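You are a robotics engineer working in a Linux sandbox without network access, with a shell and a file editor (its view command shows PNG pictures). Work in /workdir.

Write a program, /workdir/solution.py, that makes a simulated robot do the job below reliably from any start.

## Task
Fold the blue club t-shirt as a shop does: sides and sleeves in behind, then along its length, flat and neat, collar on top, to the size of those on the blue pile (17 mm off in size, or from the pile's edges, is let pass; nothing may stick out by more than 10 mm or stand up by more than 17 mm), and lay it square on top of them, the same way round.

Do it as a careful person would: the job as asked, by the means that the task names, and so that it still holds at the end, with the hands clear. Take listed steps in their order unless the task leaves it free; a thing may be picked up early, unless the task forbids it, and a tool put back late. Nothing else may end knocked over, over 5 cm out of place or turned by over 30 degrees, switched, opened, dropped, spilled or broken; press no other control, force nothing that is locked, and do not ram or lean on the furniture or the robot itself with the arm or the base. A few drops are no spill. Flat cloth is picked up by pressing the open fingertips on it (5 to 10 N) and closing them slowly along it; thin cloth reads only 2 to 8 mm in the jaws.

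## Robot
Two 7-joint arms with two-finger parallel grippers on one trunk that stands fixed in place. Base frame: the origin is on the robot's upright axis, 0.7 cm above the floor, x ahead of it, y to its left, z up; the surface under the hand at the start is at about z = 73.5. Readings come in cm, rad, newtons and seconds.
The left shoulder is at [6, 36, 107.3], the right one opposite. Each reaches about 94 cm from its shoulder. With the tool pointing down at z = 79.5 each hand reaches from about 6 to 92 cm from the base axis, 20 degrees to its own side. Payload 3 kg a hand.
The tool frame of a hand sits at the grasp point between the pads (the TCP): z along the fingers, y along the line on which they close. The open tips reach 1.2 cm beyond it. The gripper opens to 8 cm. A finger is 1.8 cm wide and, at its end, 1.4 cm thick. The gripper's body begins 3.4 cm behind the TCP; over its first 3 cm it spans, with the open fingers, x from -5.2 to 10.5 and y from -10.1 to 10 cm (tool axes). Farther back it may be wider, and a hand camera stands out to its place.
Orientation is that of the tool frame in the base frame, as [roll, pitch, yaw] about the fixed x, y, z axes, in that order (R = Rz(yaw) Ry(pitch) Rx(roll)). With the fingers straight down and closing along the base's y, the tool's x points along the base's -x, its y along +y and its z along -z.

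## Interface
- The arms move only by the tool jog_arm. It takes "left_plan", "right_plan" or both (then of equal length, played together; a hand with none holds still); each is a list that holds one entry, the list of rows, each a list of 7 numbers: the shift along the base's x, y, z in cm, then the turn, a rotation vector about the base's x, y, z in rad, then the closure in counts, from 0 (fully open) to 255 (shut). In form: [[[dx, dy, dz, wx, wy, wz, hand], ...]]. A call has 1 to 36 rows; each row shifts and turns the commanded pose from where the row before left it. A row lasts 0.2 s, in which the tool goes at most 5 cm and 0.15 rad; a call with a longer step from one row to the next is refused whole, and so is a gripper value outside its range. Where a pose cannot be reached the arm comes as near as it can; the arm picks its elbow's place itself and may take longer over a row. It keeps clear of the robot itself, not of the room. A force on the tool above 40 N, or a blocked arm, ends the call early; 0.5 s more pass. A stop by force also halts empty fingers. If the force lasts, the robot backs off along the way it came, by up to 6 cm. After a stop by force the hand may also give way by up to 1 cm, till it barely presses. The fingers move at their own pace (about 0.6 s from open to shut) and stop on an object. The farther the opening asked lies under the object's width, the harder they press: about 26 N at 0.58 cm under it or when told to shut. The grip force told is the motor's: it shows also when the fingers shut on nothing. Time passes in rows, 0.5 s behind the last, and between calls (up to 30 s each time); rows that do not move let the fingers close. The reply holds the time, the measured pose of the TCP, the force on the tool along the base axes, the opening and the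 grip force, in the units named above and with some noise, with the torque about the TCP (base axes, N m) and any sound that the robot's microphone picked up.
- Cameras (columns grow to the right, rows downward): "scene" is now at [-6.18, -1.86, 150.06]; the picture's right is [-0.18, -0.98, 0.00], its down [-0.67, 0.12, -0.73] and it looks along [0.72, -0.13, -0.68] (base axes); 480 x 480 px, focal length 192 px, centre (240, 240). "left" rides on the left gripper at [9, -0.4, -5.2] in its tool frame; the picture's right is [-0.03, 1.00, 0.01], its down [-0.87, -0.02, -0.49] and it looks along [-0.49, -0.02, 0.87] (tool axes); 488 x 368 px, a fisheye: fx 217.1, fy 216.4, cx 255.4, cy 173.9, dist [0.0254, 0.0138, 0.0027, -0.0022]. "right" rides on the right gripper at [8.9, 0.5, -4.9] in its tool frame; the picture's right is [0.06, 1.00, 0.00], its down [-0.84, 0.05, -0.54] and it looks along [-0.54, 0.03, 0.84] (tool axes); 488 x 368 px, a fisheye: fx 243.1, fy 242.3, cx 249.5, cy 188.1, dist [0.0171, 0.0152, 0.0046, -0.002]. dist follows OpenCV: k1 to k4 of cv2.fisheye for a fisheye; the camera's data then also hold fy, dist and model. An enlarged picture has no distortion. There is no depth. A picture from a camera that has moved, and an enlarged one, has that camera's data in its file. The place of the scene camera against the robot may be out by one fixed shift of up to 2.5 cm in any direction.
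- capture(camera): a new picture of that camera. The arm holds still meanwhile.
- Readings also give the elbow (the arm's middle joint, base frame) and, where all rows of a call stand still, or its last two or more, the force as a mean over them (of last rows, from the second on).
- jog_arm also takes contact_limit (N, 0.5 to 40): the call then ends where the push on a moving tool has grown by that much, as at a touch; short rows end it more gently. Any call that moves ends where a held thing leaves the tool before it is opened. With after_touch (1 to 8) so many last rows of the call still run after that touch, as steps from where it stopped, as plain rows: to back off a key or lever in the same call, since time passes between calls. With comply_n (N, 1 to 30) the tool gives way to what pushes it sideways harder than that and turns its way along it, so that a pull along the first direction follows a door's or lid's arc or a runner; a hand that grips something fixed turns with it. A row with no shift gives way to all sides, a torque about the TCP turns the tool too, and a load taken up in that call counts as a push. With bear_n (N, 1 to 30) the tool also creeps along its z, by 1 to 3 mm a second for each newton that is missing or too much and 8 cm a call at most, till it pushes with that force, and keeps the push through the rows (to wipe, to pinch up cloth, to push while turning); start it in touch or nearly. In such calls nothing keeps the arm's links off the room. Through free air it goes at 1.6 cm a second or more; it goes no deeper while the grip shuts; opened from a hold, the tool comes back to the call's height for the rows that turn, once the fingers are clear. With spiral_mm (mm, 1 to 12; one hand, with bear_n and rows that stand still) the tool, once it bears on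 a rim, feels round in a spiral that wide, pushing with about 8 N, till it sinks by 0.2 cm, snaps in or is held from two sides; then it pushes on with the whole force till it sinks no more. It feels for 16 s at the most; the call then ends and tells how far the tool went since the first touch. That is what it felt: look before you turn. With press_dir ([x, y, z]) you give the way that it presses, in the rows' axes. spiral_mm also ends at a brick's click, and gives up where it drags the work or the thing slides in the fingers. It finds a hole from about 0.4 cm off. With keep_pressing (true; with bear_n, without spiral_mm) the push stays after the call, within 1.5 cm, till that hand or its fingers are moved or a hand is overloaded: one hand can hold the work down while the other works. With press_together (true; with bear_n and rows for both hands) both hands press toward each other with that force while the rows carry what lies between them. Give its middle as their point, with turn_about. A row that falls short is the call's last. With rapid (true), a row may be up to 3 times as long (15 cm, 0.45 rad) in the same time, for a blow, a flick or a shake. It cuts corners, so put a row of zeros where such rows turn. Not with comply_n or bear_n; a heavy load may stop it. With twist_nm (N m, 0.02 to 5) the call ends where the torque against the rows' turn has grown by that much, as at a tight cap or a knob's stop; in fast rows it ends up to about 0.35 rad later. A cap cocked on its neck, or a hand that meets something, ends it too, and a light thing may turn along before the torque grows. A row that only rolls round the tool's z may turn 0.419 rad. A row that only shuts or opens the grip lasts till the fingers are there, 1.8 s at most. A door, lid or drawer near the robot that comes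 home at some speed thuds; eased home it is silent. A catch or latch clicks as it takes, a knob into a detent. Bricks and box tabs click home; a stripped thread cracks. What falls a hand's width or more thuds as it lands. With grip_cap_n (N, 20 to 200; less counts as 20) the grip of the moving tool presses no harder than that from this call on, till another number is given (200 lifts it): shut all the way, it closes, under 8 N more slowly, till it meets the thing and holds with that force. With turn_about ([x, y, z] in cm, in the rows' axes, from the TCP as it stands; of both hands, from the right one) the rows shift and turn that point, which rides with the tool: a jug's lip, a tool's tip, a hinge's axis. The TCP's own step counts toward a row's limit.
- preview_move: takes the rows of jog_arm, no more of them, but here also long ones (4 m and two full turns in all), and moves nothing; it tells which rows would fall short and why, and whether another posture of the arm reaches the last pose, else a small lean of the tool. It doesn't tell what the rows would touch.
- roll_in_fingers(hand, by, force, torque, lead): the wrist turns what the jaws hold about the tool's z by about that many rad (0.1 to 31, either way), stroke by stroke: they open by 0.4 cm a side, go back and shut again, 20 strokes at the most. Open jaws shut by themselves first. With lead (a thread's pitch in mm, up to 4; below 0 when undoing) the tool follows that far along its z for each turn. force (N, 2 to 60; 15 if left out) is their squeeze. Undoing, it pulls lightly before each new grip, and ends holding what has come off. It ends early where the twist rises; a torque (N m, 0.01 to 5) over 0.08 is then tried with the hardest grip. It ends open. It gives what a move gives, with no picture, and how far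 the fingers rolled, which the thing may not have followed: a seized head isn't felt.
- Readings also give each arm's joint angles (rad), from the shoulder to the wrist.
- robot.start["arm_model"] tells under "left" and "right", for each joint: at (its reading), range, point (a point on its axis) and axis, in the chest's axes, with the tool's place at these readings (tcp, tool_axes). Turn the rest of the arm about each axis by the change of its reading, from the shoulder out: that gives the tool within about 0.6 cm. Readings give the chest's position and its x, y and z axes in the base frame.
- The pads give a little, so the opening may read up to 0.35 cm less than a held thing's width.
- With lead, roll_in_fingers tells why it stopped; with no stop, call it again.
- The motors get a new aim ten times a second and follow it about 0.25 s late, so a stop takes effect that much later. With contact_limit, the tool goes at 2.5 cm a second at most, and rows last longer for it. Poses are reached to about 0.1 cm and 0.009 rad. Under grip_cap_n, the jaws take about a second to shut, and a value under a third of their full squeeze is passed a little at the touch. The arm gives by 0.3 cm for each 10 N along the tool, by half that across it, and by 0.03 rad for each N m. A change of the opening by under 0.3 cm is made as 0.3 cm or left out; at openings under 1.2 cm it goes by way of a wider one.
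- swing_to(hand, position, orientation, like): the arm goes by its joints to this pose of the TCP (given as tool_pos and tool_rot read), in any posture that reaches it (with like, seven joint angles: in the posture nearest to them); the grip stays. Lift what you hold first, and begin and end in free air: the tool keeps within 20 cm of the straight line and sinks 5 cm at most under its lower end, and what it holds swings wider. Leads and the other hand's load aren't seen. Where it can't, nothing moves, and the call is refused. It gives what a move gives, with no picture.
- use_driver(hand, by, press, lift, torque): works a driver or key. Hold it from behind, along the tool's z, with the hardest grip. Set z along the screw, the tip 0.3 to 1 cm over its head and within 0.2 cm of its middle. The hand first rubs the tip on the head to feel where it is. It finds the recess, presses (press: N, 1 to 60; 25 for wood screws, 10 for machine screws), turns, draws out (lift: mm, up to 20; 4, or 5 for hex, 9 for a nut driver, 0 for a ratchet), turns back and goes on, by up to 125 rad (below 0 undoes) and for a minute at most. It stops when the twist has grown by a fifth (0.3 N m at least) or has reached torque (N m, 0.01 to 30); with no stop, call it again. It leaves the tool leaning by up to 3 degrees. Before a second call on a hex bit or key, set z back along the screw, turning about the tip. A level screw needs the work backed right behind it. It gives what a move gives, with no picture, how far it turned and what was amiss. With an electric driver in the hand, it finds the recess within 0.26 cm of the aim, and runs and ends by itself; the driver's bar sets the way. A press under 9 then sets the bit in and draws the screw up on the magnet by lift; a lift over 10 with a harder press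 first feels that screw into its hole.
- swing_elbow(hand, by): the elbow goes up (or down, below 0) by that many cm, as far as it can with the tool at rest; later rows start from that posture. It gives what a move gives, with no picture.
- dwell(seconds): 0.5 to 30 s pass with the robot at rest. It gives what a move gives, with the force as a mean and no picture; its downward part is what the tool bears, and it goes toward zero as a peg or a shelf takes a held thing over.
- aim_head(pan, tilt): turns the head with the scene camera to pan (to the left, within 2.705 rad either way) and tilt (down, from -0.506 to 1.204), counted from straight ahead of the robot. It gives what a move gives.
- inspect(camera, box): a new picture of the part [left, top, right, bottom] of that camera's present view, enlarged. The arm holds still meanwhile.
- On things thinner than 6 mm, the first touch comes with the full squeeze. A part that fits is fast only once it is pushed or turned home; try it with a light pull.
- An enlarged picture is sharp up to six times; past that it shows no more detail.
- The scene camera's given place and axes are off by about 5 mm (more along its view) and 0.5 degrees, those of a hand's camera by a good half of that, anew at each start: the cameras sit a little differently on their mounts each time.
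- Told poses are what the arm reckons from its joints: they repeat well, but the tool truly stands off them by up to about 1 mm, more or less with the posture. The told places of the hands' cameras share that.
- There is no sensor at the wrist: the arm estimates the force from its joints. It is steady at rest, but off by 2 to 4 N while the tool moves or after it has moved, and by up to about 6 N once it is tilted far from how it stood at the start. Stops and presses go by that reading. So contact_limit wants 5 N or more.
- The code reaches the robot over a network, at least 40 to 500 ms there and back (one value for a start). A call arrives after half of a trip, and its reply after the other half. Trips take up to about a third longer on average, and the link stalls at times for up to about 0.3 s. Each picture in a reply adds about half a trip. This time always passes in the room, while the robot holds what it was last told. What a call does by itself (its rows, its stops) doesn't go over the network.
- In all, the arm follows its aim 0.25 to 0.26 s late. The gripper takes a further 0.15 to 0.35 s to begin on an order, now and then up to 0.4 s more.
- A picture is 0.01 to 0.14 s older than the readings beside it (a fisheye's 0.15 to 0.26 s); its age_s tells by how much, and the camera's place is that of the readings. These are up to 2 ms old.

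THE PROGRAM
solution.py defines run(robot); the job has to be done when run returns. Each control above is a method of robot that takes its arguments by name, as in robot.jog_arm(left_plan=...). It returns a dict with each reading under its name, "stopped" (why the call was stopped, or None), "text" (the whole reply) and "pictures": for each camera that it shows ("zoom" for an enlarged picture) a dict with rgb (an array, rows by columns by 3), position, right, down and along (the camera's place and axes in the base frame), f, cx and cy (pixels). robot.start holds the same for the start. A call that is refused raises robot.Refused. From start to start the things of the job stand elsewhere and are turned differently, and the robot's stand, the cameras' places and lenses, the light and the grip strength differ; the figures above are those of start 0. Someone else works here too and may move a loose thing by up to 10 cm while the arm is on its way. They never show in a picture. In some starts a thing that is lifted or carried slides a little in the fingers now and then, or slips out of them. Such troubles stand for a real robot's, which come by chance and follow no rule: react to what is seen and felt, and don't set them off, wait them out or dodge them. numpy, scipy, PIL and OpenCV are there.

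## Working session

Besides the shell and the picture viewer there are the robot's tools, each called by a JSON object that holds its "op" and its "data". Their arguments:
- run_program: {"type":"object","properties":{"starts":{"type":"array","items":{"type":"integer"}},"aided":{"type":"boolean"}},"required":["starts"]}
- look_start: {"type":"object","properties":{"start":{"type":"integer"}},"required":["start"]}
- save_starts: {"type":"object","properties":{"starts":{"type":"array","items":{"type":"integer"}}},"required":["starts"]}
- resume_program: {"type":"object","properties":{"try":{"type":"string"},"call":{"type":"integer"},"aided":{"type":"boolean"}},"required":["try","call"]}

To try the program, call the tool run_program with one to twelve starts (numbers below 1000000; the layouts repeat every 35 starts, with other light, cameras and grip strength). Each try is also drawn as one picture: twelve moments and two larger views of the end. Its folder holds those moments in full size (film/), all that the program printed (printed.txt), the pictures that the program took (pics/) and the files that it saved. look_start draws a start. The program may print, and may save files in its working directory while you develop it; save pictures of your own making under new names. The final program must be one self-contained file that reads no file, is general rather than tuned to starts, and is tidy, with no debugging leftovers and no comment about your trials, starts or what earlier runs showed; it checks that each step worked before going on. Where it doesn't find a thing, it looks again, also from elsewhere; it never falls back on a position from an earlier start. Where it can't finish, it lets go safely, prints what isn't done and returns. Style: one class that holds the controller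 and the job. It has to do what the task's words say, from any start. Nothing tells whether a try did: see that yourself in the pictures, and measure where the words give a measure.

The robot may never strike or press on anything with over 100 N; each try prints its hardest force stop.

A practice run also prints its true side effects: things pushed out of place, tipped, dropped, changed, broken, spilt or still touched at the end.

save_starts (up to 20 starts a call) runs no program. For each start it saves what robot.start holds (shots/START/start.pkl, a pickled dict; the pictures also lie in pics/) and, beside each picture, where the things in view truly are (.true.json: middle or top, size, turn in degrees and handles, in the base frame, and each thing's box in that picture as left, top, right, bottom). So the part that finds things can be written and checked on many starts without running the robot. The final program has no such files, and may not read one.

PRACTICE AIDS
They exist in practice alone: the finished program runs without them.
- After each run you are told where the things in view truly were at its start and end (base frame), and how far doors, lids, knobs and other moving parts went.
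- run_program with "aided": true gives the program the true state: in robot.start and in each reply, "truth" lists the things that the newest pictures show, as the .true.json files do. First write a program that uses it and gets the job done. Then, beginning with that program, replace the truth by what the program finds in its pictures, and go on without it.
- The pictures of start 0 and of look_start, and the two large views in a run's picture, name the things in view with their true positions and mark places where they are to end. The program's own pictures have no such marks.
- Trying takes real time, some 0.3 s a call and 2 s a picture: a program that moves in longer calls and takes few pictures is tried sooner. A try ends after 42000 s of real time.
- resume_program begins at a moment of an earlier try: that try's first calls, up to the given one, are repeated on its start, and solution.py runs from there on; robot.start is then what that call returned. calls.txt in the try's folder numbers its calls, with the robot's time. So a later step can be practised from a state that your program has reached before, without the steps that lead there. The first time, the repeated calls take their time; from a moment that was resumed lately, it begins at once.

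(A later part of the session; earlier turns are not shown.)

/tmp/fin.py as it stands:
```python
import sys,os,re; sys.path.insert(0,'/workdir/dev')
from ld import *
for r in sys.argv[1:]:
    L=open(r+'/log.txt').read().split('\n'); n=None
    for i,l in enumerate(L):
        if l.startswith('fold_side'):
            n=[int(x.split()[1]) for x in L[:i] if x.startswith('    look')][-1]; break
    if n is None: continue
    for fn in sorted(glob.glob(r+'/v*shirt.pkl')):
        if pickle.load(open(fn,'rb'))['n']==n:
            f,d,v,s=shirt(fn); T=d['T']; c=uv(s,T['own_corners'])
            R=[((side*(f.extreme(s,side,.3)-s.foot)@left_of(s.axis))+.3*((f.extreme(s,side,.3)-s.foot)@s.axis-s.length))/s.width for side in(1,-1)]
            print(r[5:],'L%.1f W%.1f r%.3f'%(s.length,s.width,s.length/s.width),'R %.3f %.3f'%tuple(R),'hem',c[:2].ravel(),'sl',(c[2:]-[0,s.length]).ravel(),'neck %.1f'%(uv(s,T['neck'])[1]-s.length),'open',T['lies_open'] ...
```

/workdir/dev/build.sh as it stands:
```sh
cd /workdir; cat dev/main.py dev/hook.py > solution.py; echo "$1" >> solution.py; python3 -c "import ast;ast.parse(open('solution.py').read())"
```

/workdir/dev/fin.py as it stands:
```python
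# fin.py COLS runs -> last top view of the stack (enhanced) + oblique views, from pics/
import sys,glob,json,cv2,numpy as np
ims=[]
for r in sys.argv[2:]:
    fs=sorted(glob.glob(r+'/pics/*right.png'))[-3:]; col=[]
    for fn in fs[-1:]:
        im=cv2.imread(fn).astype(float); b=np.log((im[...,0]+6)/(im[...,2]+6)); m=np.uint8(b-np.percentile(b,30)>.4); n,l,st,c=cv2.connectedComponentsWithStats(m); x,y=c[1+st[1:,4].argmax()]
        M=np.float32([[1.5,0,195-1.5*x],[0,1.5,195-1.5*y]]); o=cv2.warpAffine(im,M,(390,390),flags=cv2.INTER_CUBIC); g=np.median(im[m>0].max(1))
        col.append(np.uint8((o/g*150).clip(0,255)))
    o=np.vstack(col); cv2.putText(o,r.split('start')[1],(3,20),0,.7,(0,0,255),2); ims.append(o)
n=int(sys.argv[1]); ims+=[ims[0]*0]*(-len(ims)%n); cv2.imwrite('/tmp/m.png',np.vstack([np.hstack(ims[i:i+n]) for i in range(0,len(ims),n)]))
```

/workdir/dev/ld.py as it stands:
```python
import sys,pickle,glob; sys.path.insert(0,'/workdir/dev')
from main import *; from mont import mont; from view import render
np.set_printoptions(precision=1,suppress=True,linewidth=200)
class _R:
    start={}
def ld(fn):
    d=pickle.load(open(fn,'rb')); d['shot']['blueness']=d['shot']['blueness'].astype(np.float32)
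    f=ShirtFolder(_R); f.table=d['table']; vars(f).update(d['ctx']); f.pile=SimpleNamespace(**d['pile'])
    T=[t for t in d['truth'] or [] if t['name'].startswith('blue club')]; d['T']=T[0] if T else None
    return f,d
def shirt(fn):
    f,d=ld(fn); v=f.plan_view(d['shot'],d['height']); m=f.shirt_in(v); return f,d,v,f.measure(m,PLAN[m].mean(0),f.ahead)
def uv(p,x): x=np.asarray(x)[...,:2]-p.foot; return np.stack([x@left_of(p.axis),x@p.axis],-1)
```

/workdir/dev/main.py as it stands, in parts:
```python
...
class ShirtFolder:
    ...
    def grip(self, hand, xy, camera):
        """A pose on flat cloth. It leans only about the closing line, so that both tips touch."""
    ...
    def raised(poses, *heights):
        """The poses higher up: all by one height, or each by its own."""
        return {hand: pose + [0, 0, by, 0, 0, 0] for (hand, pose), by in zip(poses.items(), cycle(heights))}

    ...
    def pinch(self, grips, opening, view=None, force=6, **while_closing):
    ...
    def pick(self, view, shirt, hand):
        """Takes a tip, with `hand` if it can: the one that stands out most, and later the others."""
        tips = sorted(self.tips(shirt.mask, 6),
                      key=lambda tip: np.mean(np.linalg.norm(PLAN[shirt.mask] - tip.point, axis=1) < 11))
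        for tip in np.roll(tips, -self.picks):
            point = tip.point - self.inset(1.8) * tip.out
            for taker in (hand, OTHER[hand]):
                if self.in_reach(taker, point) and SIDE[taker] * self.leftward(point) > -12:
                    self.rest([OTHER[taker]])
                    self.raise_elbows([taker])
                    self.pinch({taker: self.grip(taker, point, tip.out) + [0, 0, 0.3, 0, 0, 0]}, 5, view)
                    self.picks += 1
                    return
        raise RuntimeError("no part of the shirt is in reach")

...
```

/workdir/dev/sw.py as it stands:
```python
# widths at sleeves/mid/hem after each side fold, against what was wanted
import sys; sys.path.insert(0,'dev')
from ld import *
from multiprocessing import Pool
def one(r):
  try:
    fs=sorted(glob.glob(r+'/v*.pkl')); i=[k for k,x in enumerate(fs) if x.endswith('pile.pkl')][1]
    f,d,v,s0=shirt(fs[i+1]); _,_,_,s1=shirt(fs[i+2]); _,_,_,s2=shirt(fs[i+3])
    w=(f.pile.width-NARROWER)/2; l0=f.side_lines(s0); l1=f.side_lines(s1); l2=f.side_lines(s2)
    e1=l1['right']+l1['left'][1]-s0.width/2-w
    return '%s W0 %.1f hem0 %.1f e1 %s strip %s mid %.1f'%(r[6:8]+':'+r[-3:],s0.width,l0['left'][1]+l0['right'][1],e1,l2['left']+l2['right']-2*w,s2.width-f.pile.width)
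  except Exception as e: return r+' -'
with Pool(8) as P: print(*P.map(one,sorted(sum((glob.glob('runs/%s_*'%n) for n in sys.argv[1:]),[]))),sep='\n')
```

{"op": "run_program", "data": {"starts": [185,186,187,188,189,190,191,192,193,194,195,196]}}

```text
start 185: the program ran to its end; ended at 506 s after 272 calls; force stops 0; side effects: none; picture: runs/066_start185/film.png
truly, at the start (base frame, cm): blue club t-shirt middle [64.6, -7.0, 76.8], its own corners (two of the hem, then the upper outer ends) [[66.5, -6.6, 74.3], [60.6, -3.5, 74.3], [56.8, -1.6, 74.7], [74.1, -9.8, 74.3]], the middle of its top edge [58.5, 2.8, 74.4], 24% lying open; folded club t-shirt middle [68.4, -42.3, 77.2]; folded club t-shirt middle [67.9, -42.9, 75.2]; green cleaner bottle middle [62.2, 38.6, 78.8], turned -67.0 degrees; pink leader spool middle [49.2, 35.0, 76.1], turned -59.0 degrees; blue washer tub middle [42.0, 30.0, 76.2], turned -51.0 degrees; red spare spool middle [41.5, 36.8, 76.1], turned -55.0 degrees; purple wax stick middle [47.4, 44.6, 77.0], turned -89.0 degrees; amber oil dropper middle [58.8, 48.9, 78.4], turned -94.0 degrees
truly, at the end (base frame, cm): blue club t-shirt middle [66.8, -41.9, 78.5], its own corners (two of the hem, then the upper outer ends) [[78.1, -38.5, 78.5], [76.7, -44.3, 78.7], [69.1, -36.8, 78.5], [70.3, -45.3, 78.6]], the middle of its top edge [78.2, -43.5, 78.8], 27% lying open; green cleaner bottle middle [62.2, 38.6, 78.8], turned -67.0 degrees; folded club t-shirt middle [68.3, -42.3, 76.7]; pink leader spool middle [49.2, 35.0, 76.1], turned -59.0 degrees; amber oil dropper middle [58.8, 48.9, 78.4], turned -94.0 degrees; folded club t-shirt middle [67.8, -42.9, 75.0]; white swab tube middle [67.1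, 49.8, 77.8], turned -119.0 degrees; purple wax stick middle [47.4, 44.6, 77.0], turned -89.0 degrees; blue washer tub middle [42.0, 30.0, 76.2], turned -51.0 degrees; red spare spool middle [41.5, 36.8, 76.1], turned -55.0 degrees; yellow grease jar middle [41.7, 47.4, 76.2], turned -101.0 degrees; orange bearing carton middle [34.0, 45.0, 76.3], turned -39.0 degrees

start 186: the program ran to its end; ended at 425 s after 248 calls; force stops 0; side effects: none; picture: runs/066_start186/film.png
truly, at the start (base frame, cm): blue club t-shirt middle [54.6, -17.0, 77.8], its own corners (two of the hem, then the upper outer ends) [[56.4, -17.3, 75.3], [52.0, -12.3, 75.3], [49.1, -9.3, 75.7], [62.5, -22.8, 75.3]], the middle of its top edge [52.2, -5.8, 75.3], 24% lying open; folded club t-shirt middle [56.0, -48.4, 78.2]; folded club t-shirt middle [55.3, -48.8, 76.2]; blue washer tub middle [36.1, 27.9, 77.2], turned -44.0 degrees; red spare spool middle [44.3, 33.1, 77.1], turned -95.0 degrees; pink leader spool middle [55.5, 36.3, 77.1], turned -104.0 degrees; green cleaner bottle middle [65.7, 36.8, 79.8], turned -137.0 degrees; purple wax stick middle [47.2, 41.2, 78.0], turned -56.0 degrees; yellow grease jar middle [40.9, 39.7, 77.2], turned -101.0 degrees; white swab tube middle [61.5, 41.7, 78.8], turned -70.0 degrees
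truly, at the end (base frame, cm): blue club t-shirt middle [55.3, -48.2, 79.5], its own corners (two of the hem, then the upper outer ends) [[65.6, -49.6, 79.4], [64.8, -53.0, 79.5], [57.6, -42.7, 79.3], [56.8, -52.4, 79.6]], the middle of its top edge [64.9, -53.5, 80.8], 25% lying open; green cleaner bottle middle [65.7, 36.8, 79.8], turned -137.0 degrees; folded club t-shirt middle [55.9, -48.3, 77.7]; pink leader spool middle [55.5, 36.3, 77.1], turned -104.0 degrees; white swab tube middle [61.5, 41.7, 78.8], turned -70.0 degrees; folded club t-shirt middle [55.3, -48.8, 76.0]; purple wax stick middle [47.2, 41.2, 78.0], turned -56.0 degrees; red spare spool middle [44.3, 33.1, 77.1], turned -95.0 degrees; amber oil dropper middle [53.8, 46.4, 79.4], turned -40.0 degrees; yellow grease jar middle [40.9, 39.7, 77.2], turned -101.0 degrees; blue washer tub middle [36.1, 27.9, 77.2], turned -44.0 degrees; orange bearing carton middle [32.1, 42.2, 77.3], turned -101.0 degrees

start 187: the program ran to its end; ended at 826 s after 430 calls; force stops 1, the hardest at 40 N; side effects: none; picture: runs/066_start187/film.png
truly, at the start (base frame, cm): blue club t-shirt middle [55.8, -2.8, 76.2], its own corners (two of the hem, then the upper outer ends) [[57.6, -3.4, 73.8], [54.0, 2.2, 73.8], [51.6, 5.7, 74.2], [62.7, -9.9, 73.8]], the middle of its top edge [55.3, 8.7, 73.8], 24% lying open; green cleaner bottle middle [58.1, 49.7, 78.3], turned -65.0 degrees; pink leader spool middle [47.9, 47.5, 75.6], turned -122.0 degrees; white swab tube middle [56.6, 56.0, 77.3], turned -78.0 degrees; folded club t-shirt middle [46.1, -32.5, 76.7]; red spare spool middle [38.6, 50.5, 75.6], turned -109.0 degrees; amber oil dropper middle [50.8, 57.6, 77.9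], turned -31.0 degrees; folded club t-shirt middle [45.6, -33.2, 74.6]; purple wax stick middle [41.1, 56.9, 76.5], turned -43.0 degrees; blue washer tub middle [27.2, 44.8, 75.7], turned -88.0 degrees; orange bearing carton middle [29.2, 52.2, 75.8], turned -107.0 degrees
truly, at the end (base frame, cm): blue club t-shirt middle [44.1, -33.2, 77.9], its own corners (two of the hem, then the upper outer ends) [[53.8, -31.6, 77.0], [54.3, -36.4, 77.3], [45.5, -28.0, 77.7], [47.4, -36.0, 78.4]], the middle of its top edge [56.3, -33.3, 77.4], 26% lying open; green cleaner bottle middle [58.1, 49.7, 78.3], turned -65.0 degrees; white swab tube middle [56.6, 56.0, 77.3], turned -78.0 degrees; pink leader spool middle [47.9, 47.5, 75.6], turned -122.0 degrees; folded club t-shirt middle [45.8, -32.7, 76.0]; amber oil dropper middle [50.8, 57.6, 77.9], turned -31.0 degrees; folded club t-shirt middle [45.6, -33.2, 74.4]; red spare spool middle [38.6, 50.5, 75.6], turned -109.0 degrees; purple wax stick middle [41.1, 56.9, 76.5], turned -43.0 degrees; yellow grease jar middle [33.1, 58.7, 75.7], turned -141.0 degrees; orange bearing carton middle [29.2, 52.2, 75.8], turned -107.0 degrees; blue washer tub middle [27.2, 44.8, 75.7], turned -88.0 degrees

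start 188: the program ran to its end; ended at 480 s after 244 calls; force stops 0; side effects: none; picture: runs/066_start188/film.png
truly, at the start (base frame, cm): blue club t-shirt middle [59.8, 6.5, 77.0], its own corners (two of the hem, then the upper outer ends) [[61.0, 5.0, 74.6], [60.8, 11.7, 74.6], [60.6, 15.9, 75.0], [62.0, -3.1, 74.6]], the middle of its top edge [65.3, 16.6, 74.6], 24% lying open; red spare spool middle [53.0, 46.7, 76.4], turned -94.0 degrees; green cleaner bottle middle [71.6, 43.2, 79.1], turned -140.0 degrees; folded club t-shirt middle [59.2, -42.9, 77.5]; yellow grease jar middle [53.1, 54.8, 76.5], turned -138.0 degrees; pink leader spool middle [64.5, 51.1, 76.4], turned -101.0 degrees; folded club t-shirt middle [58.5, -43.4, 75.4]; blue washer tub middle [43.6, 56.3, 76.5], turned -112.0 degrees; purple wax stick middle [59.7, 59.6, 77.3], turned -83.0 degrees
truly, at the end (base frame, cm): blue club t-shirt middle [57.6, -42.5, 78.7], its own corners (two of the hem, then the upper outer ends) [[68.3, -43.5, 79.1], [65.3, -47.4, 78.9], [61.4, -38.8, 78.5], [58.2, -47.7, 78.9]], the middle of its top edge [68.3, -46.4, 78.8], 28% lying open; folded club t-shirt middle [59.0, -42.9, 76.9]; green cleaner bottle middle [71.6, 43.2, 79.1], turned -140.0 degrees; folded club t-shirt middle [58.4, -43.4, 75.3]; red spare spool middle [53.0, 46.7, 76.4], turned -94.0 degrees; pink leader spool middle [64.5, 51.1, 76.4], turned -101.0 degrees; yellow grease jar middle [53.1, 54.8, 76.5], turned -138.0 degrees; purple wax stick middle [59.7, 59.6, 77.3], turned -83.0 degrees; blue washer tub middle [43.6, 56.3, 76.5], turned -112.0 degrees; white swab tube middle [71.9, 59.2, 78.1], turned -96.0 degrees; amber oil dropper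 middle [66.9, 61.5, 78.7], turned -86.0 degrees; orange bearing carton middle [45.3, 63.2, 76.6], turned -144.0 degrees

start 189: the program ran to its end; ended at 495 s after 274 calls; force stops 0; side effects: none; picture: runs/066_start189/film.png
truly, at the start (base frame, cm): blue club t-shirt middle [61.8, 6.1, 76.0], its own corners (two of the hem, then the upper outer ends) [[63.3, 4.8, 73.5], [62.0, 11.4, 73.5], [61.1, 15.5, 73.9], [65.6, -3.1, 73.5]], the middle of its top edge [65.6, 16.9, 73.5], 24% lying open; folded club t-shirt middle [62.3, -27.9, 76.4]; folded club t-shirt middle [61.5, -28.1, 74.4]; pink leader spool middle [49.4, 53.9, 75.3], turned -37.0 degrees; red spare spool middle [41.9, 52.2, 75.3], turned -34.0 degrees; green cleaner bottle middle [63.5, 54.2, 78.0], turned -67.0 degrees; amber oil dropper middle [50.9, 60.8, 77.6], turned -48.0 degrees
truly, at the end (base frame, cm): blue club t-shirt middle [61.2, -26.4, 77.6], its own corners (two of the hem, then the upper outer ends) [[72.8, -29.5, 77.5], [68.1, -33.2, 77.7], [65.4, -25.0, 77.4], [60.7, -28.7, 78.1]], the middle of its top edge [69.6, -34.4, 77.8], 28% lying open; green cleaner bottle middle [63.5, 54.2, 78.0], turned -67.0 degrees; folded club t-shirt middle [62.1, -27.7, 75.8]; pink leader spool middle [49.4, 53.9, 75.3], turned -37.0 degrees; amber oil dropper middle [50.9, 60.8, 77.6], turned -48.0 degrees; white swab tube middle [62.9, 63.3, 77.0], turned -116.0 degrees; folded club t-shirt middle [61.4, -28.0, 74.2]; red spare spool middle [41.9, 52.2, 75.3], turned -34.0 degrees; purple wax stick middle [44.6, 62.4, 76.2], turned -39.0 degrees; blue washer tub middle [35.6, 56.7, 75.4], turned -58.0 degrees; yellow grease jar middle [39.2, 64.7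, 75.4], turned -64.0 degrees; orange bearing carton middle [29.4, 62.9, 75.5], turned -68.0 degrees

start 190: the program ran to its end; ended at 491 s after 273 calls; force stops 1, the hardest at 40 N; side effects: none; picture: runs/066_start190/film.png
truly, at the start (base frame, cm): blue club t-shirt middle [57.1, -1.8, 77.1], its own corners (two of the hem, then the upper outer ends) [[58.8, -2.7, 74.6], [56.4, 3.5, 74.6], [54.8, 7.4, 75.0], [62.4, -10.1, 74.6]], the middle of its top edge [59.0, 9.6, 74.6], 24% lying open; folded club t-shirt middle [69.3, -31.5, 77.5]; folded club t-shirt middle [68.5, -31.7, 75.5]; pink leader spool middle [54.3, 46.6, 76.4], turned -91.0 degrees; green cleaner bottle middle [68.9, 49.1, 79.1], turned -149.0 degrees; blue washer tub middle [37.7, 45.9, 76.5], turned -68.0 degrees; red spare spool middle [47.4, 52.8, 76.4], turned -111.0 degrees; white swab tube middle [63.7, 56.0, 78.1], turned -60.0 degrees
truly, at the end (base frame, cm): blue club t-shirt middle [68.1, -30.5, 78.7], its own corners (two of the hem, then the upper outer ends) [[79.1, -33.0, 78.8], [75.7, -36.0, 78.8], [71.2, -26.5, 78.5], [68.3, -36.0, 78.9]], the middle of its top edge [78.2, -36.9, 78.8], 27% lying open; pink leader spool middle [54.3, 46.6, 76.4], turned -91.0 degrees; green cleaner bottle middle [68.9, 49.1, 79.1], turned -149.0 degrees; white swab tube middle [63.7, 56.0, 78.1], turned -60.0 degrees; folded club t-shirt middle [69.2, -31.3, 76.9]; purple wax stick middle [53.3, 59.2, 77.3], turned -140.0 degrees; red spare spool middle [47.4, 52.8, 76.4], turned -111.0 degrees; folded club t-shirt middle [68.5, -31.6, 75.3]; amber oil dropper middle [57.9, 63.4, 78.7], turned -143.0 degrees; yellow grease jar middle [45.2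, 61.2, 76.5], turned -84.0 degrees; blue washer tub middle [37.7, 45.9, 76.5], turned -68.0 degrees; orange bearing carton middle [36.7, 61.5, 76.6], turned -36.0 degrees

start 191: the program ran to its end; ended at 653 s after 335 calls; force stops 1, the hardest at 40 N; side effects: none; picture: runs/066_start191/film.png
truly, at the start (base frame, cm): blue club t-shirt middle [57.3, -0.5, 77.5], its own corners (two of the hem, then the upper outer ends) [[58.8, -1.7, 75.1], [57.3, 4.9, 75.1], [56.4, 9.0, 75.5], [61.3, -9.5, 75.0]], the middle of its top edge [60.8, 10.5, 75.1], 24% lying open; folded club t-shirt middle [61.7, -35.1, 77.9]; folded club t-shirt middle [60.9, -35.1, 75.9]; pink leader spool middle [48.3, 46.2, 76.9], turned -55.0 degrees; green cleaner bottle middle [55.0, 51.7, 79.6], turned -121.0 degrees; red spare spool middle [40.7, 43.9, 76.9], turned -71.0 degrees
truly, at the end (base frame, cm): blue club t-shirt middle [59.7, -33.9, 79.0], its own corners (two of the hem, then the upper outer ends) [[67.8, -39.9, 78.6], [64.7, -41.8, 79.0], [65.0, -30.3, 79.0], [58.8, -38.6, 79.3]], the middle of its top edge [66.4, -44.2, 78.8], 28% lying open; green cleaner bottle middle [55.0, 51.7, 79.6], turned -121.0 degrees; folded club t-shirt middle [61.5, -34.9, 77.3]; pink leader spool middle [48.3, 46.2, 76.9], turned -55.0 degrees; folded club t-shirt middle [60.8, -35.0, 75.7]; white swab tube middle [58.6, 60.4, 78.6], turned -94.0 degrees; amber oil dropper middle [51.9, 59.9, 79.2], turned -38.0 degrees; purple wax stick middle [44.9, 55.9, 77.8], turned -42.0 degrees; red spare spool middle [40.7, 43.9, 76.9], turned -71.0 degrees; blue washer tub middle [33.7, 49.3, 77.0], turned -24.0 degrees; yellow grease jar middle [34.9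, 58.4, 77.0], turned -121.0 degrees; orange bearing carton middle [28.1, 56.4, 77.1], turned -82.0 degrees

start 192: the program ran to its end; ended at 461 s after 267 calls; force stops 0; side effects: none; picture: runs/066_start192/film.png
truly, at the start (base frame, cm): blue club t-shirt middle [49.7, 25.7, 77.4], its own corners (two of the hem, then the upper outer ends) [[51.4, 25.0, 75.0], [48.2, 30.8, 75.0], [46.1, 34.4, 75.4], [56.1, 18.2, 74.9]], the middle of its top edge [49.9, 37.2, 75.0], 23% lying open; pink leader spool middle [42.8, 62.6, 76.8], turned -70.0 degrees; red spare spool middle [35.4, 61.5, 76.8], turned -88.0 degrees; amber oil dropper middle [42.6, 73.7, 79.1], turned -64.0 degrees; folded club t-shirt middle [65.1, -20.3, 77.8]; blue washer tub middle [23.0, 62.3, 76.9], turned -37.0 degrees; green cleaner bottle middle [57.4, 72.1, 79.5], turned -60.0 degrees; folded club t-shirt middle [64.6, -20.9, 75.8]; purple wax stick middle [36.0, 76.2, 77.7], turned -96.0 degrees; yellow grease jar middle [29.0, 74.9, 76.9], turned -44.0 degrees; orange bearing carton middle [22.3, 69.4, 77.0], turned -65.0 degrees; white swab tube middle [50.1, 81.5, 78.5], turned -34.0 degrees
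truly, at the end (base frame, cm): blue club t-shirt middle [62.7, -20.2, 79.2], its own corners (two of the hem, then the upper outer ends) [[72.9, -14.6, 79.3], [70.4, -20.7, 78.9], [64.5, -14.5, 79.5], [66.0, -22.2, 79.8]], the middle of its top edge [75.1, -18.9, 79.0], 28% lying open; folded club t-shirt middle [64.9, -20.2, 77.4]; folded club t-shirt middle [64.6, -20.9, 75.7]; pink leader spool middle [42.8, 62.6, 76.8], turned -70.0 degrees; green cleaner bottle middle [57.4, 72.1, 79.5], turned -60.0 degrees; red spare spool middle [35.4, 61.5, 76.8], turned -88.0 degrees; amber oil dropper middle [42.6, 73.7, 79.1], turned -64.0 degrees; white swab tube middle [50.1, 81.5, 78.5], turned -34.0 degrees; purple wax stick middle [36.0, 76.2, 77.7], turned -96.0 degrees; blue washer tub middle [23.0, 62.3, 76.9], turned -37.0 degrees; yellow grease jar middle [29.0, 74.9, 76.9], turned -44.0 degrees

start 193: the program ran to its end; ended at 472 s after 258 calls; force stops 0; side effects: none; picture: runs/066_start193/film.png
truly, at the start (base frame, cm): blue club t-shirt middle [58.5, -6.8, 76.7], its own corners (two of the hem, then the upper outer ends) [[60.4, -7.0, 74.2], [55.7, -2.2, 74.2], [52.7, 0.7, 74.6], [66.7, -12.2, 74.2]], the middle of its top edge [55.6, 4.4, 74.2], 24% lying open; folded club t-shirt middle [56.0, -43.9, 77.1]; folded club t-shirt middle [56.4, -44.6, 75.1]; green cleaner bottle middle [72.7, 40.9, 78.7], turned -105.0 degrees; pink leader spool middle [56.1, 43.2, 76.0], turned -101.0 degrees; red spare spool middle [48.9, 39.8, 76.0], turned -61.0 degrees; amber oil dropper middle [65.4, 51.5, 78.3], turned -93.0 degrees; purple wax stick middle [56.1, 51.5, 76.9], turned -70.0 degrees; white swab tube middle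 [75.3, 52.8, 77.7], turned -115.0 degrees
truly, at the end (base frame, cm): blue club t-shirt middle [55.3, -45.6, 78.2], its own corners (two of the hem, then the upper outer ends) [[53.7, -34.5, 78.0], [60.1, -38.3, 77.8], [52.2, -41.9, 78.3], [60.1, -43.7, 78.8]], the middle of its top edge [59.9, -34.1, 78.0], 28% lying open; folded club t-shirt middle [55.9, -44.1, 76.4]; pink leader spool middle [56.1, 43.2, 76.0], turned -101.0 degrees; red spare spool middle [48.9, 39.8, 76.0], turned -61.0 degrees; green cleaner bottle middle [72.7, 40.9, 78.7], turned -105.0 degrees; folded club t-shirt middle [56.4, -44.6, 74.9]; purple wax stick middle [56.1, 51.5, 76.9], turned -70.0 degrees; amber oil dropper middle [65.4, 51.5, 78.3], turned -93.0 degrees; yellow grease jar middle [50.4, 51.0, 76.1], turned -93.0 degrees; blue washer tub middle [40.9, 42.3, 76.1], turned -147.0 degrees; orange bearing carton middle [42.6, 50.9, 76.2], turned -131.0 degrees; white swab tube middle [75.3, 52.8, 77.7], turned -115.0 degrees

start 194: the program ran to its end; ended at 491 s after 272 calls; force stops 0; side effects: none; picture: runs/066_start194/film.png
truly, at the start (base frame, cm): blue club t-shirt middle [50.5, -0.9, 76.6], its own corners (two of the hem, then the upper outer ends) [[52.1, -2.0, 74.1], [50.1, 4.4, 74.1], [48.8, 8.4, 74.5], [55.2, -9.6, 74.1]], the middle of its top edge [53.1, 10.3, 74.1], 24% lying open; folded club t-shirt middle [52.8, -42.1, 77.0]; folded club t-shirt middle [52.0, -41.9, 75.0]; green cleaner bottle middle [65.6, 42.5, 78.6], turned -50.0 degrees; amber oil dropper middle [56.7, 47.0, 78.2], turned -106.0 degrees; pink leader spool middle [49.5, 43.6, 75.9], turned -112.0 degrees
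truly, at the end (base frame, cm): blue club t-shirt middle [51.7, -40.4, 78.1], its own corners (two of the hem, then the upper outer ends) [[58.9, -48.0, 78.5], [55.0, -50.2, 78.4], [56.3, -38.9, 77.7], [48.4, -45.3, 78.4]], the middle of its top edge [57.6, -50.4, 78.4], 27% lying open; green cleaner bottle middle [65.6, 42.5, 78.6], turned -50.0 degrees; folded club t-shirt middle [52.7, -41.9, 76.4]; amber oil dropper middle [56.7, 47.0, 78.2], turned -106.0 degrees; pink leader spool middle [49.5, 43.6, 75.9], turned -112.0 degrees; folded club t-shirt middle [52.0, -41.9, 74.8]; white swab tube middle [60.5, 52.0, 77.6], turned -140.0 degrees; purple wax stick middle [50.0, 51.2, 76.8], turned -76.0 degrees; red spare spool middle [42.3, 44.0, 75.9], turned -99.0 degrees; blue washer tub middle [35.9, 40.2, 76.0], turned -125.0 degrees; yellow grease jar middle [43.3, 53.5, 76.0], turned -145.0 degrees; orange bearing carton middle [33.6, 49.7, 76.1], turned -66.0 degrees

start 195: the program ran to its end; ended at 612 s after 309 calls; force stops 1, the hardest at 40 N; side effects: none; picture: runs/066_start195/film.png
truly, at the start (base frame, cm): blue club t-shirt middle [49.6, -3.4, 76.8], its own corners (two of the hem, then the upper outer ends) [[51.5, -3.9, 74.3], [47.6, 1.5, 74.3], [45.2, 5.0, 74.7], [56.8, -10.2, 74.3]], the middle of its top edge [48.7, 8.1, 74.3], 24% lying open; folded club t-shirt middle [54.5, -38.9, 77.2]; folded club t-shirt middle [54.4, -39.7, 75.2]; pink leader spool middle [59.1, 42.8, 76.1], turned -134.0 degrees
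truly, at the end (base frame, cm): blue club t-shirt middle [53.3, -39.6, 78.4], its own corners (two of the hem, then the upper outer ends) [[59.5, -32.3, 77.6], [60.5, -35.5, 78.1], [52.5, -35.4, 78.8], [58.2, -40.6, 79.1]], the middle of its top edge [64.1, -32.6, 78.3], 28% lying open; pink leader spool middle [59.1, 42.8, 76.1], turned -134.0 degrees; folded club t-shirt middle [54.3, -39.0, 76.6]; green cleaner bottle middle [70.2, 47.3, 78.8], turned -68.0 degrees; folded club t-shirt middle [54.4, -39.8, 75.0]; red spare spool middle [54.9, 50.1, 76.1], turned -126.0 degrees; amber oil dropper middle [59.6, 54.1, 78.4], turned -92.0 degrees; purple wax stick middle [53.6, 56.2, 77.0], turned -119.0 degrees; white swab tube middle [70.9, 56.8, 77.8], turned -76.0 degrees; yellow grease jar middle [48.0, 56.2, 76.2], turned -64.0 degrees; blue washer tub middle [36.9, 49.4, 76.2], turned -146.0 degrees; orange bearing carton middle [37.2, 56.6, 76.3], turned -80.0 degrees

start 196: the program ran to its end; ended at 423 s after 244 calls; force stops 0; side effects: none; picture: runs/066_start196/film.png
truly, at the start (base frame, cm): blue club t-shirt middle [66.9, -7.3, 76.8], its own corners (two of the hem, then the upper outer ends) [[68.5, -8.3, 74.4], [66.2, -2.1, 74.4], [64.7, 1.9, 74.8], [72.1, -15.8, 74.3]], the middle of its top edge [68.9, 4.0, 74.4], 24% lying open; folded club t-shirt middle [66.8, -37.1, 77.2]; folded club t-shirt middle [66.0, -37.3, 75.2]; pink leader spool middle [61.3, 36.0, 76.2], turned -56.0 degrees; red spare spool middle [51.1, 38.1, 76.2], turned -128.0 degrees; green cleaner bottle middle [72.8, 40.3, 78.9], turned -61.0 degrees; blue washer tub middle [38.1, 38.9, 76.3], turned -97.0 degrees; purple wax stick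 middle [52.5, 48.0, 77.1], turned -33.0 degrees; amber oil dropper middle [61.6, 48.2, 78.5], turned -121.0 degrees
truly, at the end (base frame, cm): blue club t-shirt middle [66.0, -36.3, 78.4], its own corners (two of the hem, then the upper outer ends) [[76.7, -38.6, 78.4], [73.2, -42.6, 78.9], [70.5, -33.5, 78.2], [65.8, -41.0, 78.4]], the middle of its top edge [75.9, -43.1, 78.5], 28% lying open; pink leader spool middle [61.3, 36.0, 76.2], turned -56.0 degrees; amber oil dropper middle [61.6, 48.2, 78.5], turned -121.0 degrees; red spare spool middle [51.1, 38.1, 76.2], turned -128.0 degrees; purple wax stick middle [52.5, 48.0, 77.1], turned -33.0 degrees; folded club t-shirt middle [66.6, -36.9, 76.6]; green cleaner bottle middle [72.8, 40.3, 78.9], turned -61.0 degrees; white swab tube middle [60.9, 54.1, 77.9], turned -23.0 degrees; folded club t-shirt middle [65.9, -37.3, 75.0]; yellow grease jar middle [45.3, 49.9, 76.3], turned -71.0 degrees; blue washer tub middle [38.1, 38.9, 76.3], turned -97.0 degrees; orange bearing carton middle [37.6, 48.3, 76.4], turned -102.0 degrees
```

```bash
cd /workdir; python3 dev/sw.py 066; for r in runs/066_start*; do echo "== ${r##*start}: $(grep -c '^tweak' $r/log.txt) tweaks"; grep -h "stack" $r/log.txt | sed -n '1p;$p' | uniq; grep -h "setback\|Trying\|Not done\|force\|MISS\|Traceback" $r/log.txt | cut -c1-150; done; python3 dev/fin.py 4 runs/066_start*
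```

```text
66:185 W0 31.7 hem0 31.6 e1 [ 0.1 -0. ] strip [0.6 1.2] mid -0.4
66:186 W0 31.5 hem0 31.5 e1 [0.6 1.2] strip [0.4 1.2] mid -0.6
66:187 W0 31.6 hem0 31.8 e1 [0.3 0.5] strip [-0.6  0.3] mid -1.6
66:188 W0 31.7 hem0 31.5 e1 [-0.6 -0.2] strip [0.8 0.9] mid -0.7
66:189 W0 31.5 hem0 31.5 e1 [0.2 1.1] strip [0.7 0.7] mid -0.7
66:190 W0 32.0 hem0 31.9 e1 [-0.3  0.4] strip [0.2 0.8] mid -0.8
66:191 W0 31.5 hem0 31.4 e1 [0.5 0.9] strip [0.2 0.6] mid -1.2
66:192 W0 31.5 hem0 31.6 e1 [0.4 1.2] strip [0.4 1.7] mid -0.2
66:193 W0 31.7 hem0 31.5 e1 [-0.   0.1] strip [1.3 1.2] mid -0.4
66:194 W0 31.6 hem0 31.5 e1 [-0.8 -0.2] strip [0.3 0.6] mid -0.9
66:195 W0 31.6 hem0 31.5 e1 [0.7 1.5] strip [-1.2  0.4] mid -1.6
66:196 W0 31.6 hem0 31.8 e1 [-0.3  0.4] strip [0.6 1.6] mid -0.4
== 185: 0 tweaks
    stack 267 L+0.3-0.2 R-0.3-0.1 F+0.7-0.3 C-0.4-0.0 p0.6 bulge 0.7 e+0.2
== 186: 0 tweaks
    stack 242 L-0.1-1.2 R-0.4-0.1 F-1.1-1.0 C+0.2-0.3 p0.7 bulge 0.7 e+0.0
== 187: 4 tweaks
    stack 349 L-1.6-1.8 R+0.8+1.4 F+1.0-0.4 C-1.3-1.2 p1.6 bulge 0.7 e+0.3
    stack 425 L-0.2-0.7 R-0.6+0.3 F+0.8+0.2 C-0.9-0.4 p0.9 bulge 0.7 e-0.4
      > 319 jog_arm stopped in row 1 (right hand): the force on the tool passed its limit at 40 N (the readings are from after the stop); the commande
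== 188: 0 tweaks
    stack 239 L+0.3-0.3 R+0.2+0.8 F+0.9+0.1 C-0.2+0.3 p0.6 bulge 0.6 e+0.2
== 189: 0 tweaks
    stack 269 L+0.6-0.2 R-0.4-0.1 F+0.6-0.0 C-0.6-0.0 p0.6 bulge 0.6 e+0.3
== 190: 0 tweaks
    stack 268 L-0.3-0.2 R+0.1-0.6 F+0.1-0.0 C+0.7+0.1 p0.3 bulge 0.4 e+0.1
      > 39 jog_arm stopped in row 1 (right hand): the force on the tool passed its limit at 40 N (the readings are from after the stop); the commande
== 191: 4 tweaks
    stack 242 L-0.8-0.9 R+0.9+1.1 F+2.2+1.3 C-1.0-1.0 p1.6 bulge 0.4 e-0.0
    stack 330 L-0.6-1.1 R+1.0+0.7 F+1.1+0.4 C-0.2-0.5 p0.9 bulge 0.4 e+0.2
      > 36 jog_arm stopped in row 1 (right hand): the force on the tool passed its limit at 40 N (the readings are from after the stop); the commande
== 192: 1 tweaks
    stack 240 L-0.0-0.0 R-0.2-0.8 F+1.6+1.0 C-0.4-0.7 p1.0 bulge 0.5 e+0.2
    stack 262 L+0.0+0.1 R-0.2-1.1 F+1.3+0.7 C+0.2-0.2 p0.6 bulge 0.5 e+0.3
== 193: 1 tweaks
    stack 235 L+0.4-0.6 R-0.3+0.2 F+1.1+0.3 C-0.8-0.1 p0.9 bulge 0.9 e+0.3
    stack 253 L+0.3-0.2 R-0.1-0.1 F+0.9+0.3 C-0.1+0.5 p0.5 bulge 0.8 e+0.2
The side fold had a setback: a pose was out of reach.
== 194: 0 tweaks
    stack 267 L-0.3-0.6 R+0.4+0.5 F+0.9+0.6 C-0.3-0.4 p0.6 bulge 1.2 e+0.2
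== 195: 2 tweaks
    stack 268 L-0.9-1.4 R-1.2+0.6 F-0.8-1.0 C+0.6+1.0 p1.0 bulge 0.6 e+0.0
    stack 304 L-0.5-0.5 R-1.7-0.3 F+0.0+0.2 C+1.0+1.1 p0.6 bulge 0.7 e-0.0
      > 39 jog_arm stopped in row 1 (right hand): the force on the tool passed its limit at 40 N (the readings are from after the stop); the commande
== 196: 0 tweaks
    stack 239 L+0.7-0.6 R-0.4-0.1 F-0.0-0.5 C+0.5+1.0 p0.7 bulge 0.9 e+0.3
```

View /tmp/m.png

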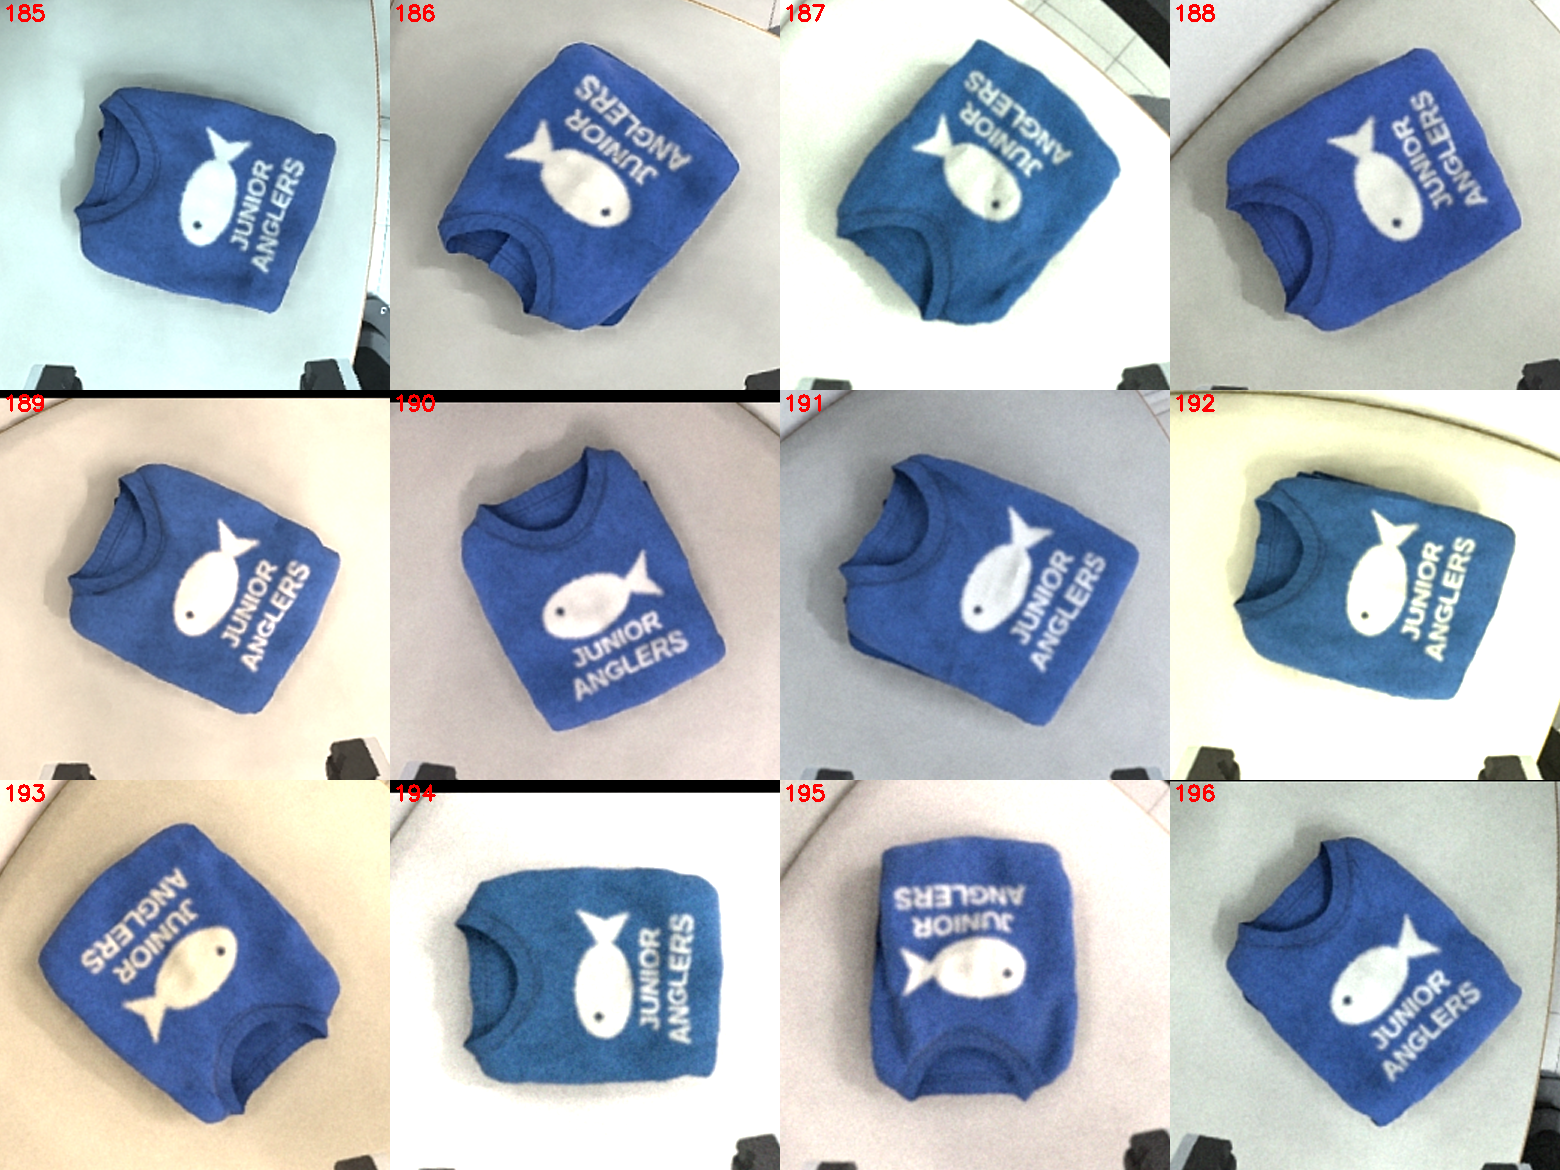

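```bash
cd /workdir; grep -A3 -h "^pick n[2-4]" runs/06[56]_start*/log.txt | grep "pinch\|stopped" | cut -c1-110; grep -v "swing\|relief\|pinch\|preview" runs/066_start187/log.txt | cut -c1-125 | head -70
```

```text
    pinch 39 diff 0.08 r [57.7 -6.1  1.5] lean0.00 F7 w0.43 dt 9.3
    pinch 46  l [59.1 12.7  1.4] lean0.00 F5 w0.43 dt 7.3
      > 35 jog_arm stopped in row 1 (right hand): the force on the tool passed its limit at 40 N (the readings
    pinch 36 diff 0.10 r [70.6 -1.3  1.2] lean0.00 F-1 w0.31 dt 9.7
    pinch 38 diff 0.13 r [ 72.8 -14.1   1.2] lean0.00 F4 w0.30 dt 8.2
    pinch 45  l [65.9  5.4  1.5] lean0.00 F5 w0.46 dt 10.3
    pinch 35 diff 0.09 r [ 69.4 -16.7   1.3] lean0.00 F2 w0.40 dt 9.1
    pinch 42  l [56.6  1.3  1.6] lean0.01 F4 w0.32 dt 7.5
    pinch 38 diff 0.09 r [ 82.3 -16.8   1.6] lean0.02 F2 w0.45 dt 10.6
    pinch 45  l [73.5  3.8  1.6] lean0.00 F5 w0.34 dt 6.0
    pinch 39 diff 0.07 r [57.4 -6.1  1.5] lean0.00 F0 w0.36 dt 9.3
    pinch 46  l [60.1 14.4  1.4] lean0.00 F6 w0.27 dt 5.3
    pinch 38 diff 0.07 r [63.4 -3.6  1.6] lean0.00 F4 w0.37 dt 11.4
    pinch 45  l [61.1 13.8  1.4] lean0.00 F4 w0.34 dt 6.8
    pinch 36 diff 0.04 r [ 72.1 -10.1   1.6] lean0.00 F2 w0.45 dt 8.8
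    pinch 43  l [65.8 10.7  1.2] lean0.00 F5 w0.25 dt 4.9
    pinch 35 diff 0.11 r [70.6 -4.9  1.4] lean0.00 F1 w0.40 dt 9.2
    pinch 42  l [59.2 14.5  1.4] lean0.01 F4 w0.36 dt 5.2
    pinch 38 diff 0.07 r [ 67.3 -21.5   1.5] lean0.01 F8 w0.49 dt 10.1
    pinch 45  l [57.6  2.1  1.6] lean0.00 F6 w0.68 dt 10.2
    pinch 409 diff 0.04 r [ 59.3 -13.3   1.4] lean0.00 F4 w0.42 dt 11.9
    pinch 416  l [58.6 10.9  1.5] lean0.00 F5 w0.25 dt 7.8
      > 35 jog_arm stopped in row 1 (right hand): the force on the tool passed its limit at 40 N (the readings
    pinch 36 diff 0.06 r [73.7 -8.8  1.2] lean0.00 F-1 w0.38 dt 9.5
    pinch 35 diff 0.04 r [60.  -4.2  1.2] lean0.00 F1 w0.40 dt 8.9
    pinch 42  l [60.3 13.1  1.4] lean0.00 F9 w0.26 dt 6.0
    pinch 35 diff 0.05 r [76.2 -9.9  1.2] lean0.00 F3 w0.40 dt 10.5
    pinch 42  l [61.1 -0.4  1.6] lean0.00 F6 w0.40 dt 5.8
    pinch 39 diff 0.08 r [ 65.  -23.7   1.4] lean0.00 F1 w0.35 dt 9.0
    pinch 46  l [57.6 -6.3  1.6] lean0.00 F5 w0.42 dt 10.2
    pinch 38 diff 0.07 r [ 65.1 -10.9   1.5] lean0.00 F1 w0.35 dt 9.2
    pinch 45  l [58.2  7.4  1.4] lean0.01 F6 w0.38 dt 6.4
    pinch 35 diff 0.05 r [63.2 -4.8  1.6] lean0.01 F3 w0.41 dt 9.9
    pinch 42  l [62.8  0.1  1.5] lean0.00 F7 w0.53 dt 6.7
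    pinch 39 diff 0.05 r [67.  -4.7  1.2] lean0.00 F7 w0.43 dt 9.3
    pinch 46  l [59.4 16.3  1.4] lean0.01 F7 w0.42 dt 10.5
      > 39 jog_arm stopped in row 1 (right hand): the force on the tool passed its limit at 40 N (the readings
    pinch 40 diff 0.07 r [ 64.1 -11.9   1.2] lean0.00 F1 w0.40 dt 10.4
      > 36 jog_arm stopped in row 1 (right hand): the force on the tool passed its limit at 40 N (the readings
    pinch 37 diff 0.11 r [ 63.4 -11.6   1.2] lean0.00 F-1 w0.33 dt 12.4
    pinch 39 diff 0.06 r [57.7 16.9  1.2] lean0.00 F6 w0.38 dt 9.2
    pinch 46  l [58.7 21.3  1.3] lean0.01 F8 w0.38 dt 6.3
    pinch 35 diff 0.09 r [ 69.5 -12.8   1.7] lean0.00 F2 w0.34 dt 9.4
    pinch 42  l [55.6  2.7  1.4] lean0.00 F8 w0.43 dt 6.9
    pinch 35 diff 0.06 r [ 57.2 -11.2   1.2] lean0.01 F1 w0.38 dt 12.4
    pinch 42  l [61.   1.   1.5] lean0.00 F4 w0.29 dt 6.1
      > 39 jog_arm stopped in row 1 (right hand): the force on the tool passed its limit at 40 N (the readings
    pinch 40 diff 0.06 r [ 58.6 -11.3   1.2] lean0.01 F0 w0.43 dt 10.5
    pinch 38 diff 0.04 r [ 73.2 -17.    1.4] lean0.00 F5 w0.46 dt 9.2
    pinch 45  l [62.2  4.7  1.4] lean0.01 F5 w0.35 dt 6.4
survey n0 t0 real0
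    table 73.69 yaw 4.0 near 25.1 mat 34.5 origin [38.5  4.6] pile c[ 45.6 -32.6] a7.3 L21.7 W18.0 h3.40 e[ 44.1 -32. ] ea28.
    look 31 c[55.5 -2.3] a3.6 L19.5 W20.9 area 346 flat/sl 0 0.429 0.521 off -8.2 open None 
pick n31 t45 real34 right
draw_out n38 t56 real104 right
lay_hanging_side_out n45 t71 real422
    look 52 c[65.2  4. ] a7.5 L31.2 W31.2 area 975 flat/sl 0 0.630 0.561 off -1.6 open None 
    fit 0.88 axis 16 crease 10 hem 2 sleeves 1
draw_taut n60 t110 real765 27.5 3.141592653589793
    -> 27.29282323249099
lay_away n60 t110 real765 27.29282323249099 3.141592653589793
    look 70 c[58.2  4.2] a-3.4 L42.4 W31.2 area 1320 flat/sl 0 0.525 0.462 off -2.9 open None 
lay_by_shoulders n70 t131 real927
lay_toward n76 t147 real1076 26.649519695484198 0.35
    look 84 c[60.5  5.8] a4.2 L42.5 W31.3 area 1308 flat/sl 1 0.457 0.408 off -0.3 open None 
slide n84 t163 real1198 12
    look 98 c[59.5 17.4] a12.2 L40.9 W31.4 area 1321 flat/sl 1 0.464 0.637 off 12.6 open None 
slide n98 t190 real1283
    look 110 c[60.4  4.8] a-4.1 L40.2 W32.1 area 1361 flat/sl 1 0.637 0.574 off -2.7 open None 
slide n110 t209 real1346 12
    look 124 c[60.8 18.2] a15.0 L40.0 W30.6 area 1287 flat/sl 0 0.534 0.665 off 13.9 open None 
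slide n124 t234 real1424
    look 136 c[60.6  4.8] a-9.8 L38.8 W32.0 area 1331 flat/sl 0 0.665 0.620 off -3.8 open None 
lay_by_shoulders n136 t253 real1496
lay_toward n142 t268 real1616 27.61997827660261 0.35
    look 150 c[61.6  6.7] a7.5 L42.0 W31.7 area 1344 flat/sl 1 0.513 0.492 off 1.0 open None 
slide n150 t285 real1772 12
    look 164 c[60.5 17.4] a14.8 L40.1 W31.0 area 1295 flat/sl 0 0.500 0.664 off 13.1 open None 
slide n164 t313 real1856
    look 176 c[60.5  4.6] a-10.3 L39.3 W31.9 area 1341 flat/sl 0 0.666 0.616 off -4.1 open None 
lay_by_shoulders n176 t332 real1933
lay_toward n182 t347 real2056 27.408907311310315 0.35
    look 190 c[61.4  7. ] a9.0 L42.0 W31.6 area 1333 flat/sl 1 0.480 0.523 off 1.5 open None 
slide n190 t365 real2218 12
    look 204 c[60.3 17.1] a13.1 L41.2 W31.5 area 1323 flat/sl 1 0.493 0.651 off 12.4 open None 
slide n204 t392 real2328
    look 216 c[60.2  4.9] a-1.7 L40.3 W32.4 area 1396 flat/sl 1 0.673 0.621 off -2.2 open None 
tug n216 t411 real2411
    look 227 c[58.3  5.3] a-0.9 L42.7 W31.6 area 1431 flat/sl 1 0.665 0.625 off -1.5 open None 
    pile 242 c[ 45.7 -32.5] a7.3 L21.7 W18.1 h3.50 e[ 44.1 -31.9] ea28.5
    look 247 c[58.3  5.3] a-0.7 L42.9 W31.6 area 1435 flat/sl 1 0.668 0.626 off -1.5 open None 
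fold_side n247 t453 real2486 right
    look 269 c[58.   8.2] a-2.7 L42.3 W24.5 area 1116 flat/sl 0 0.753 0.500 off 1.1 open None 
fold_side n269 t502 real2771 left
    look 290 c[57.5  4.4] a-4.5 L42.1 W16.5 area 699 flat/sl 0 0.554 0.452 off -3.0 open None 
fold_length n290 t548 real2936
    look 293 c[57.6  4.4] a-4.6 L42.2 W16.3 area 697 flat/sl 0 0.555 0.457 off -3.0 open None 
carry_to_pile n305 t573 real3075
    pile 308 c[ 45.7 -32.5] a7.2 L21.8 W18.1 h3.50 e[ 44.1 -31.9] ea28.6
    look 313 c[68.6  3.7] a-3.2 L21.2 W17.2 area 349 flat/sl 0 0.475 0.430 off -5.5 open None 
      > 319 jog_arm stopped in row 1 (right hand): the force on the tool passed its limit at 40 N (the readings are from afte
    over: emblem moved (array([0.4, 0.6]), np.float64(0.95)) hang None
    rel [-0.1  5.2] w 1.19
square_up n326 t613 real3349
    stack 349 L-1.6-1.8 R+0.8+1.4 F+1.0-0.4 C-1.3-1.2 p1.6 bulge 0.7 e+0.3
tweak n349 t657 real3896 2.3000000000000034
    rel [ 7.9 11.9] w 0.3
    stack 368 L-0.4-1.0 R-0.0+0.7 F+1.4+0.5 C-1.3-1.2 p1.3 bulge 0.7 e+0.4
tweak n368 t697 real4290 2.100000000000003
    rel [-1.6 21. ] w 0.27
    stack 388 L-0.4-1.6 R-0.0+0.9 F+1.3+0.2 C-1.3-1.1 p1.3 bulge 0.6 e+0.5
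tweak n388 t742 real4694 2.0000000000000027
    rel [-2. 21.] w 0.19
    stack 407 L-0.4-1.6 R+0.2+0.9 F+0.9+0.0 C-0.5-1.1 p1.2 bulge 0.7 e+0.3
tweak n407 t780 real4969 2.100000000000003
    rel [ 8.  15.7] w 0.22
    stack 425 L-0.2-0.7 R-0.6+0.3 F+0.8+0.2 C-0.9-0.4 p0.9 bulge 0.7 e-0.4
The shirt lies folded on the pile.
let_go n425 t819 real5257
end n428 t825 real5261
```

```bash
cd /workdir && cat > /tmp/p.py <<'E'
exec(open('dev/p.py').read())
rep('''                    self.pinch({taker: self.grip(taker, point, tip.out) + [0, 0, 0.3, 0, 0, 0]}, 5, view)
''','''                    self.pinch(self.raised({taker: self.grip(taker, point, tip.out)}, 0.3), 5, view, bear_n=6)
''')
save()
E
python3 /tmp/p.py; sh dev/build.sh "Dev.STOP_AT='lay_hanging_side_out'"
```

```text
(no output)
```

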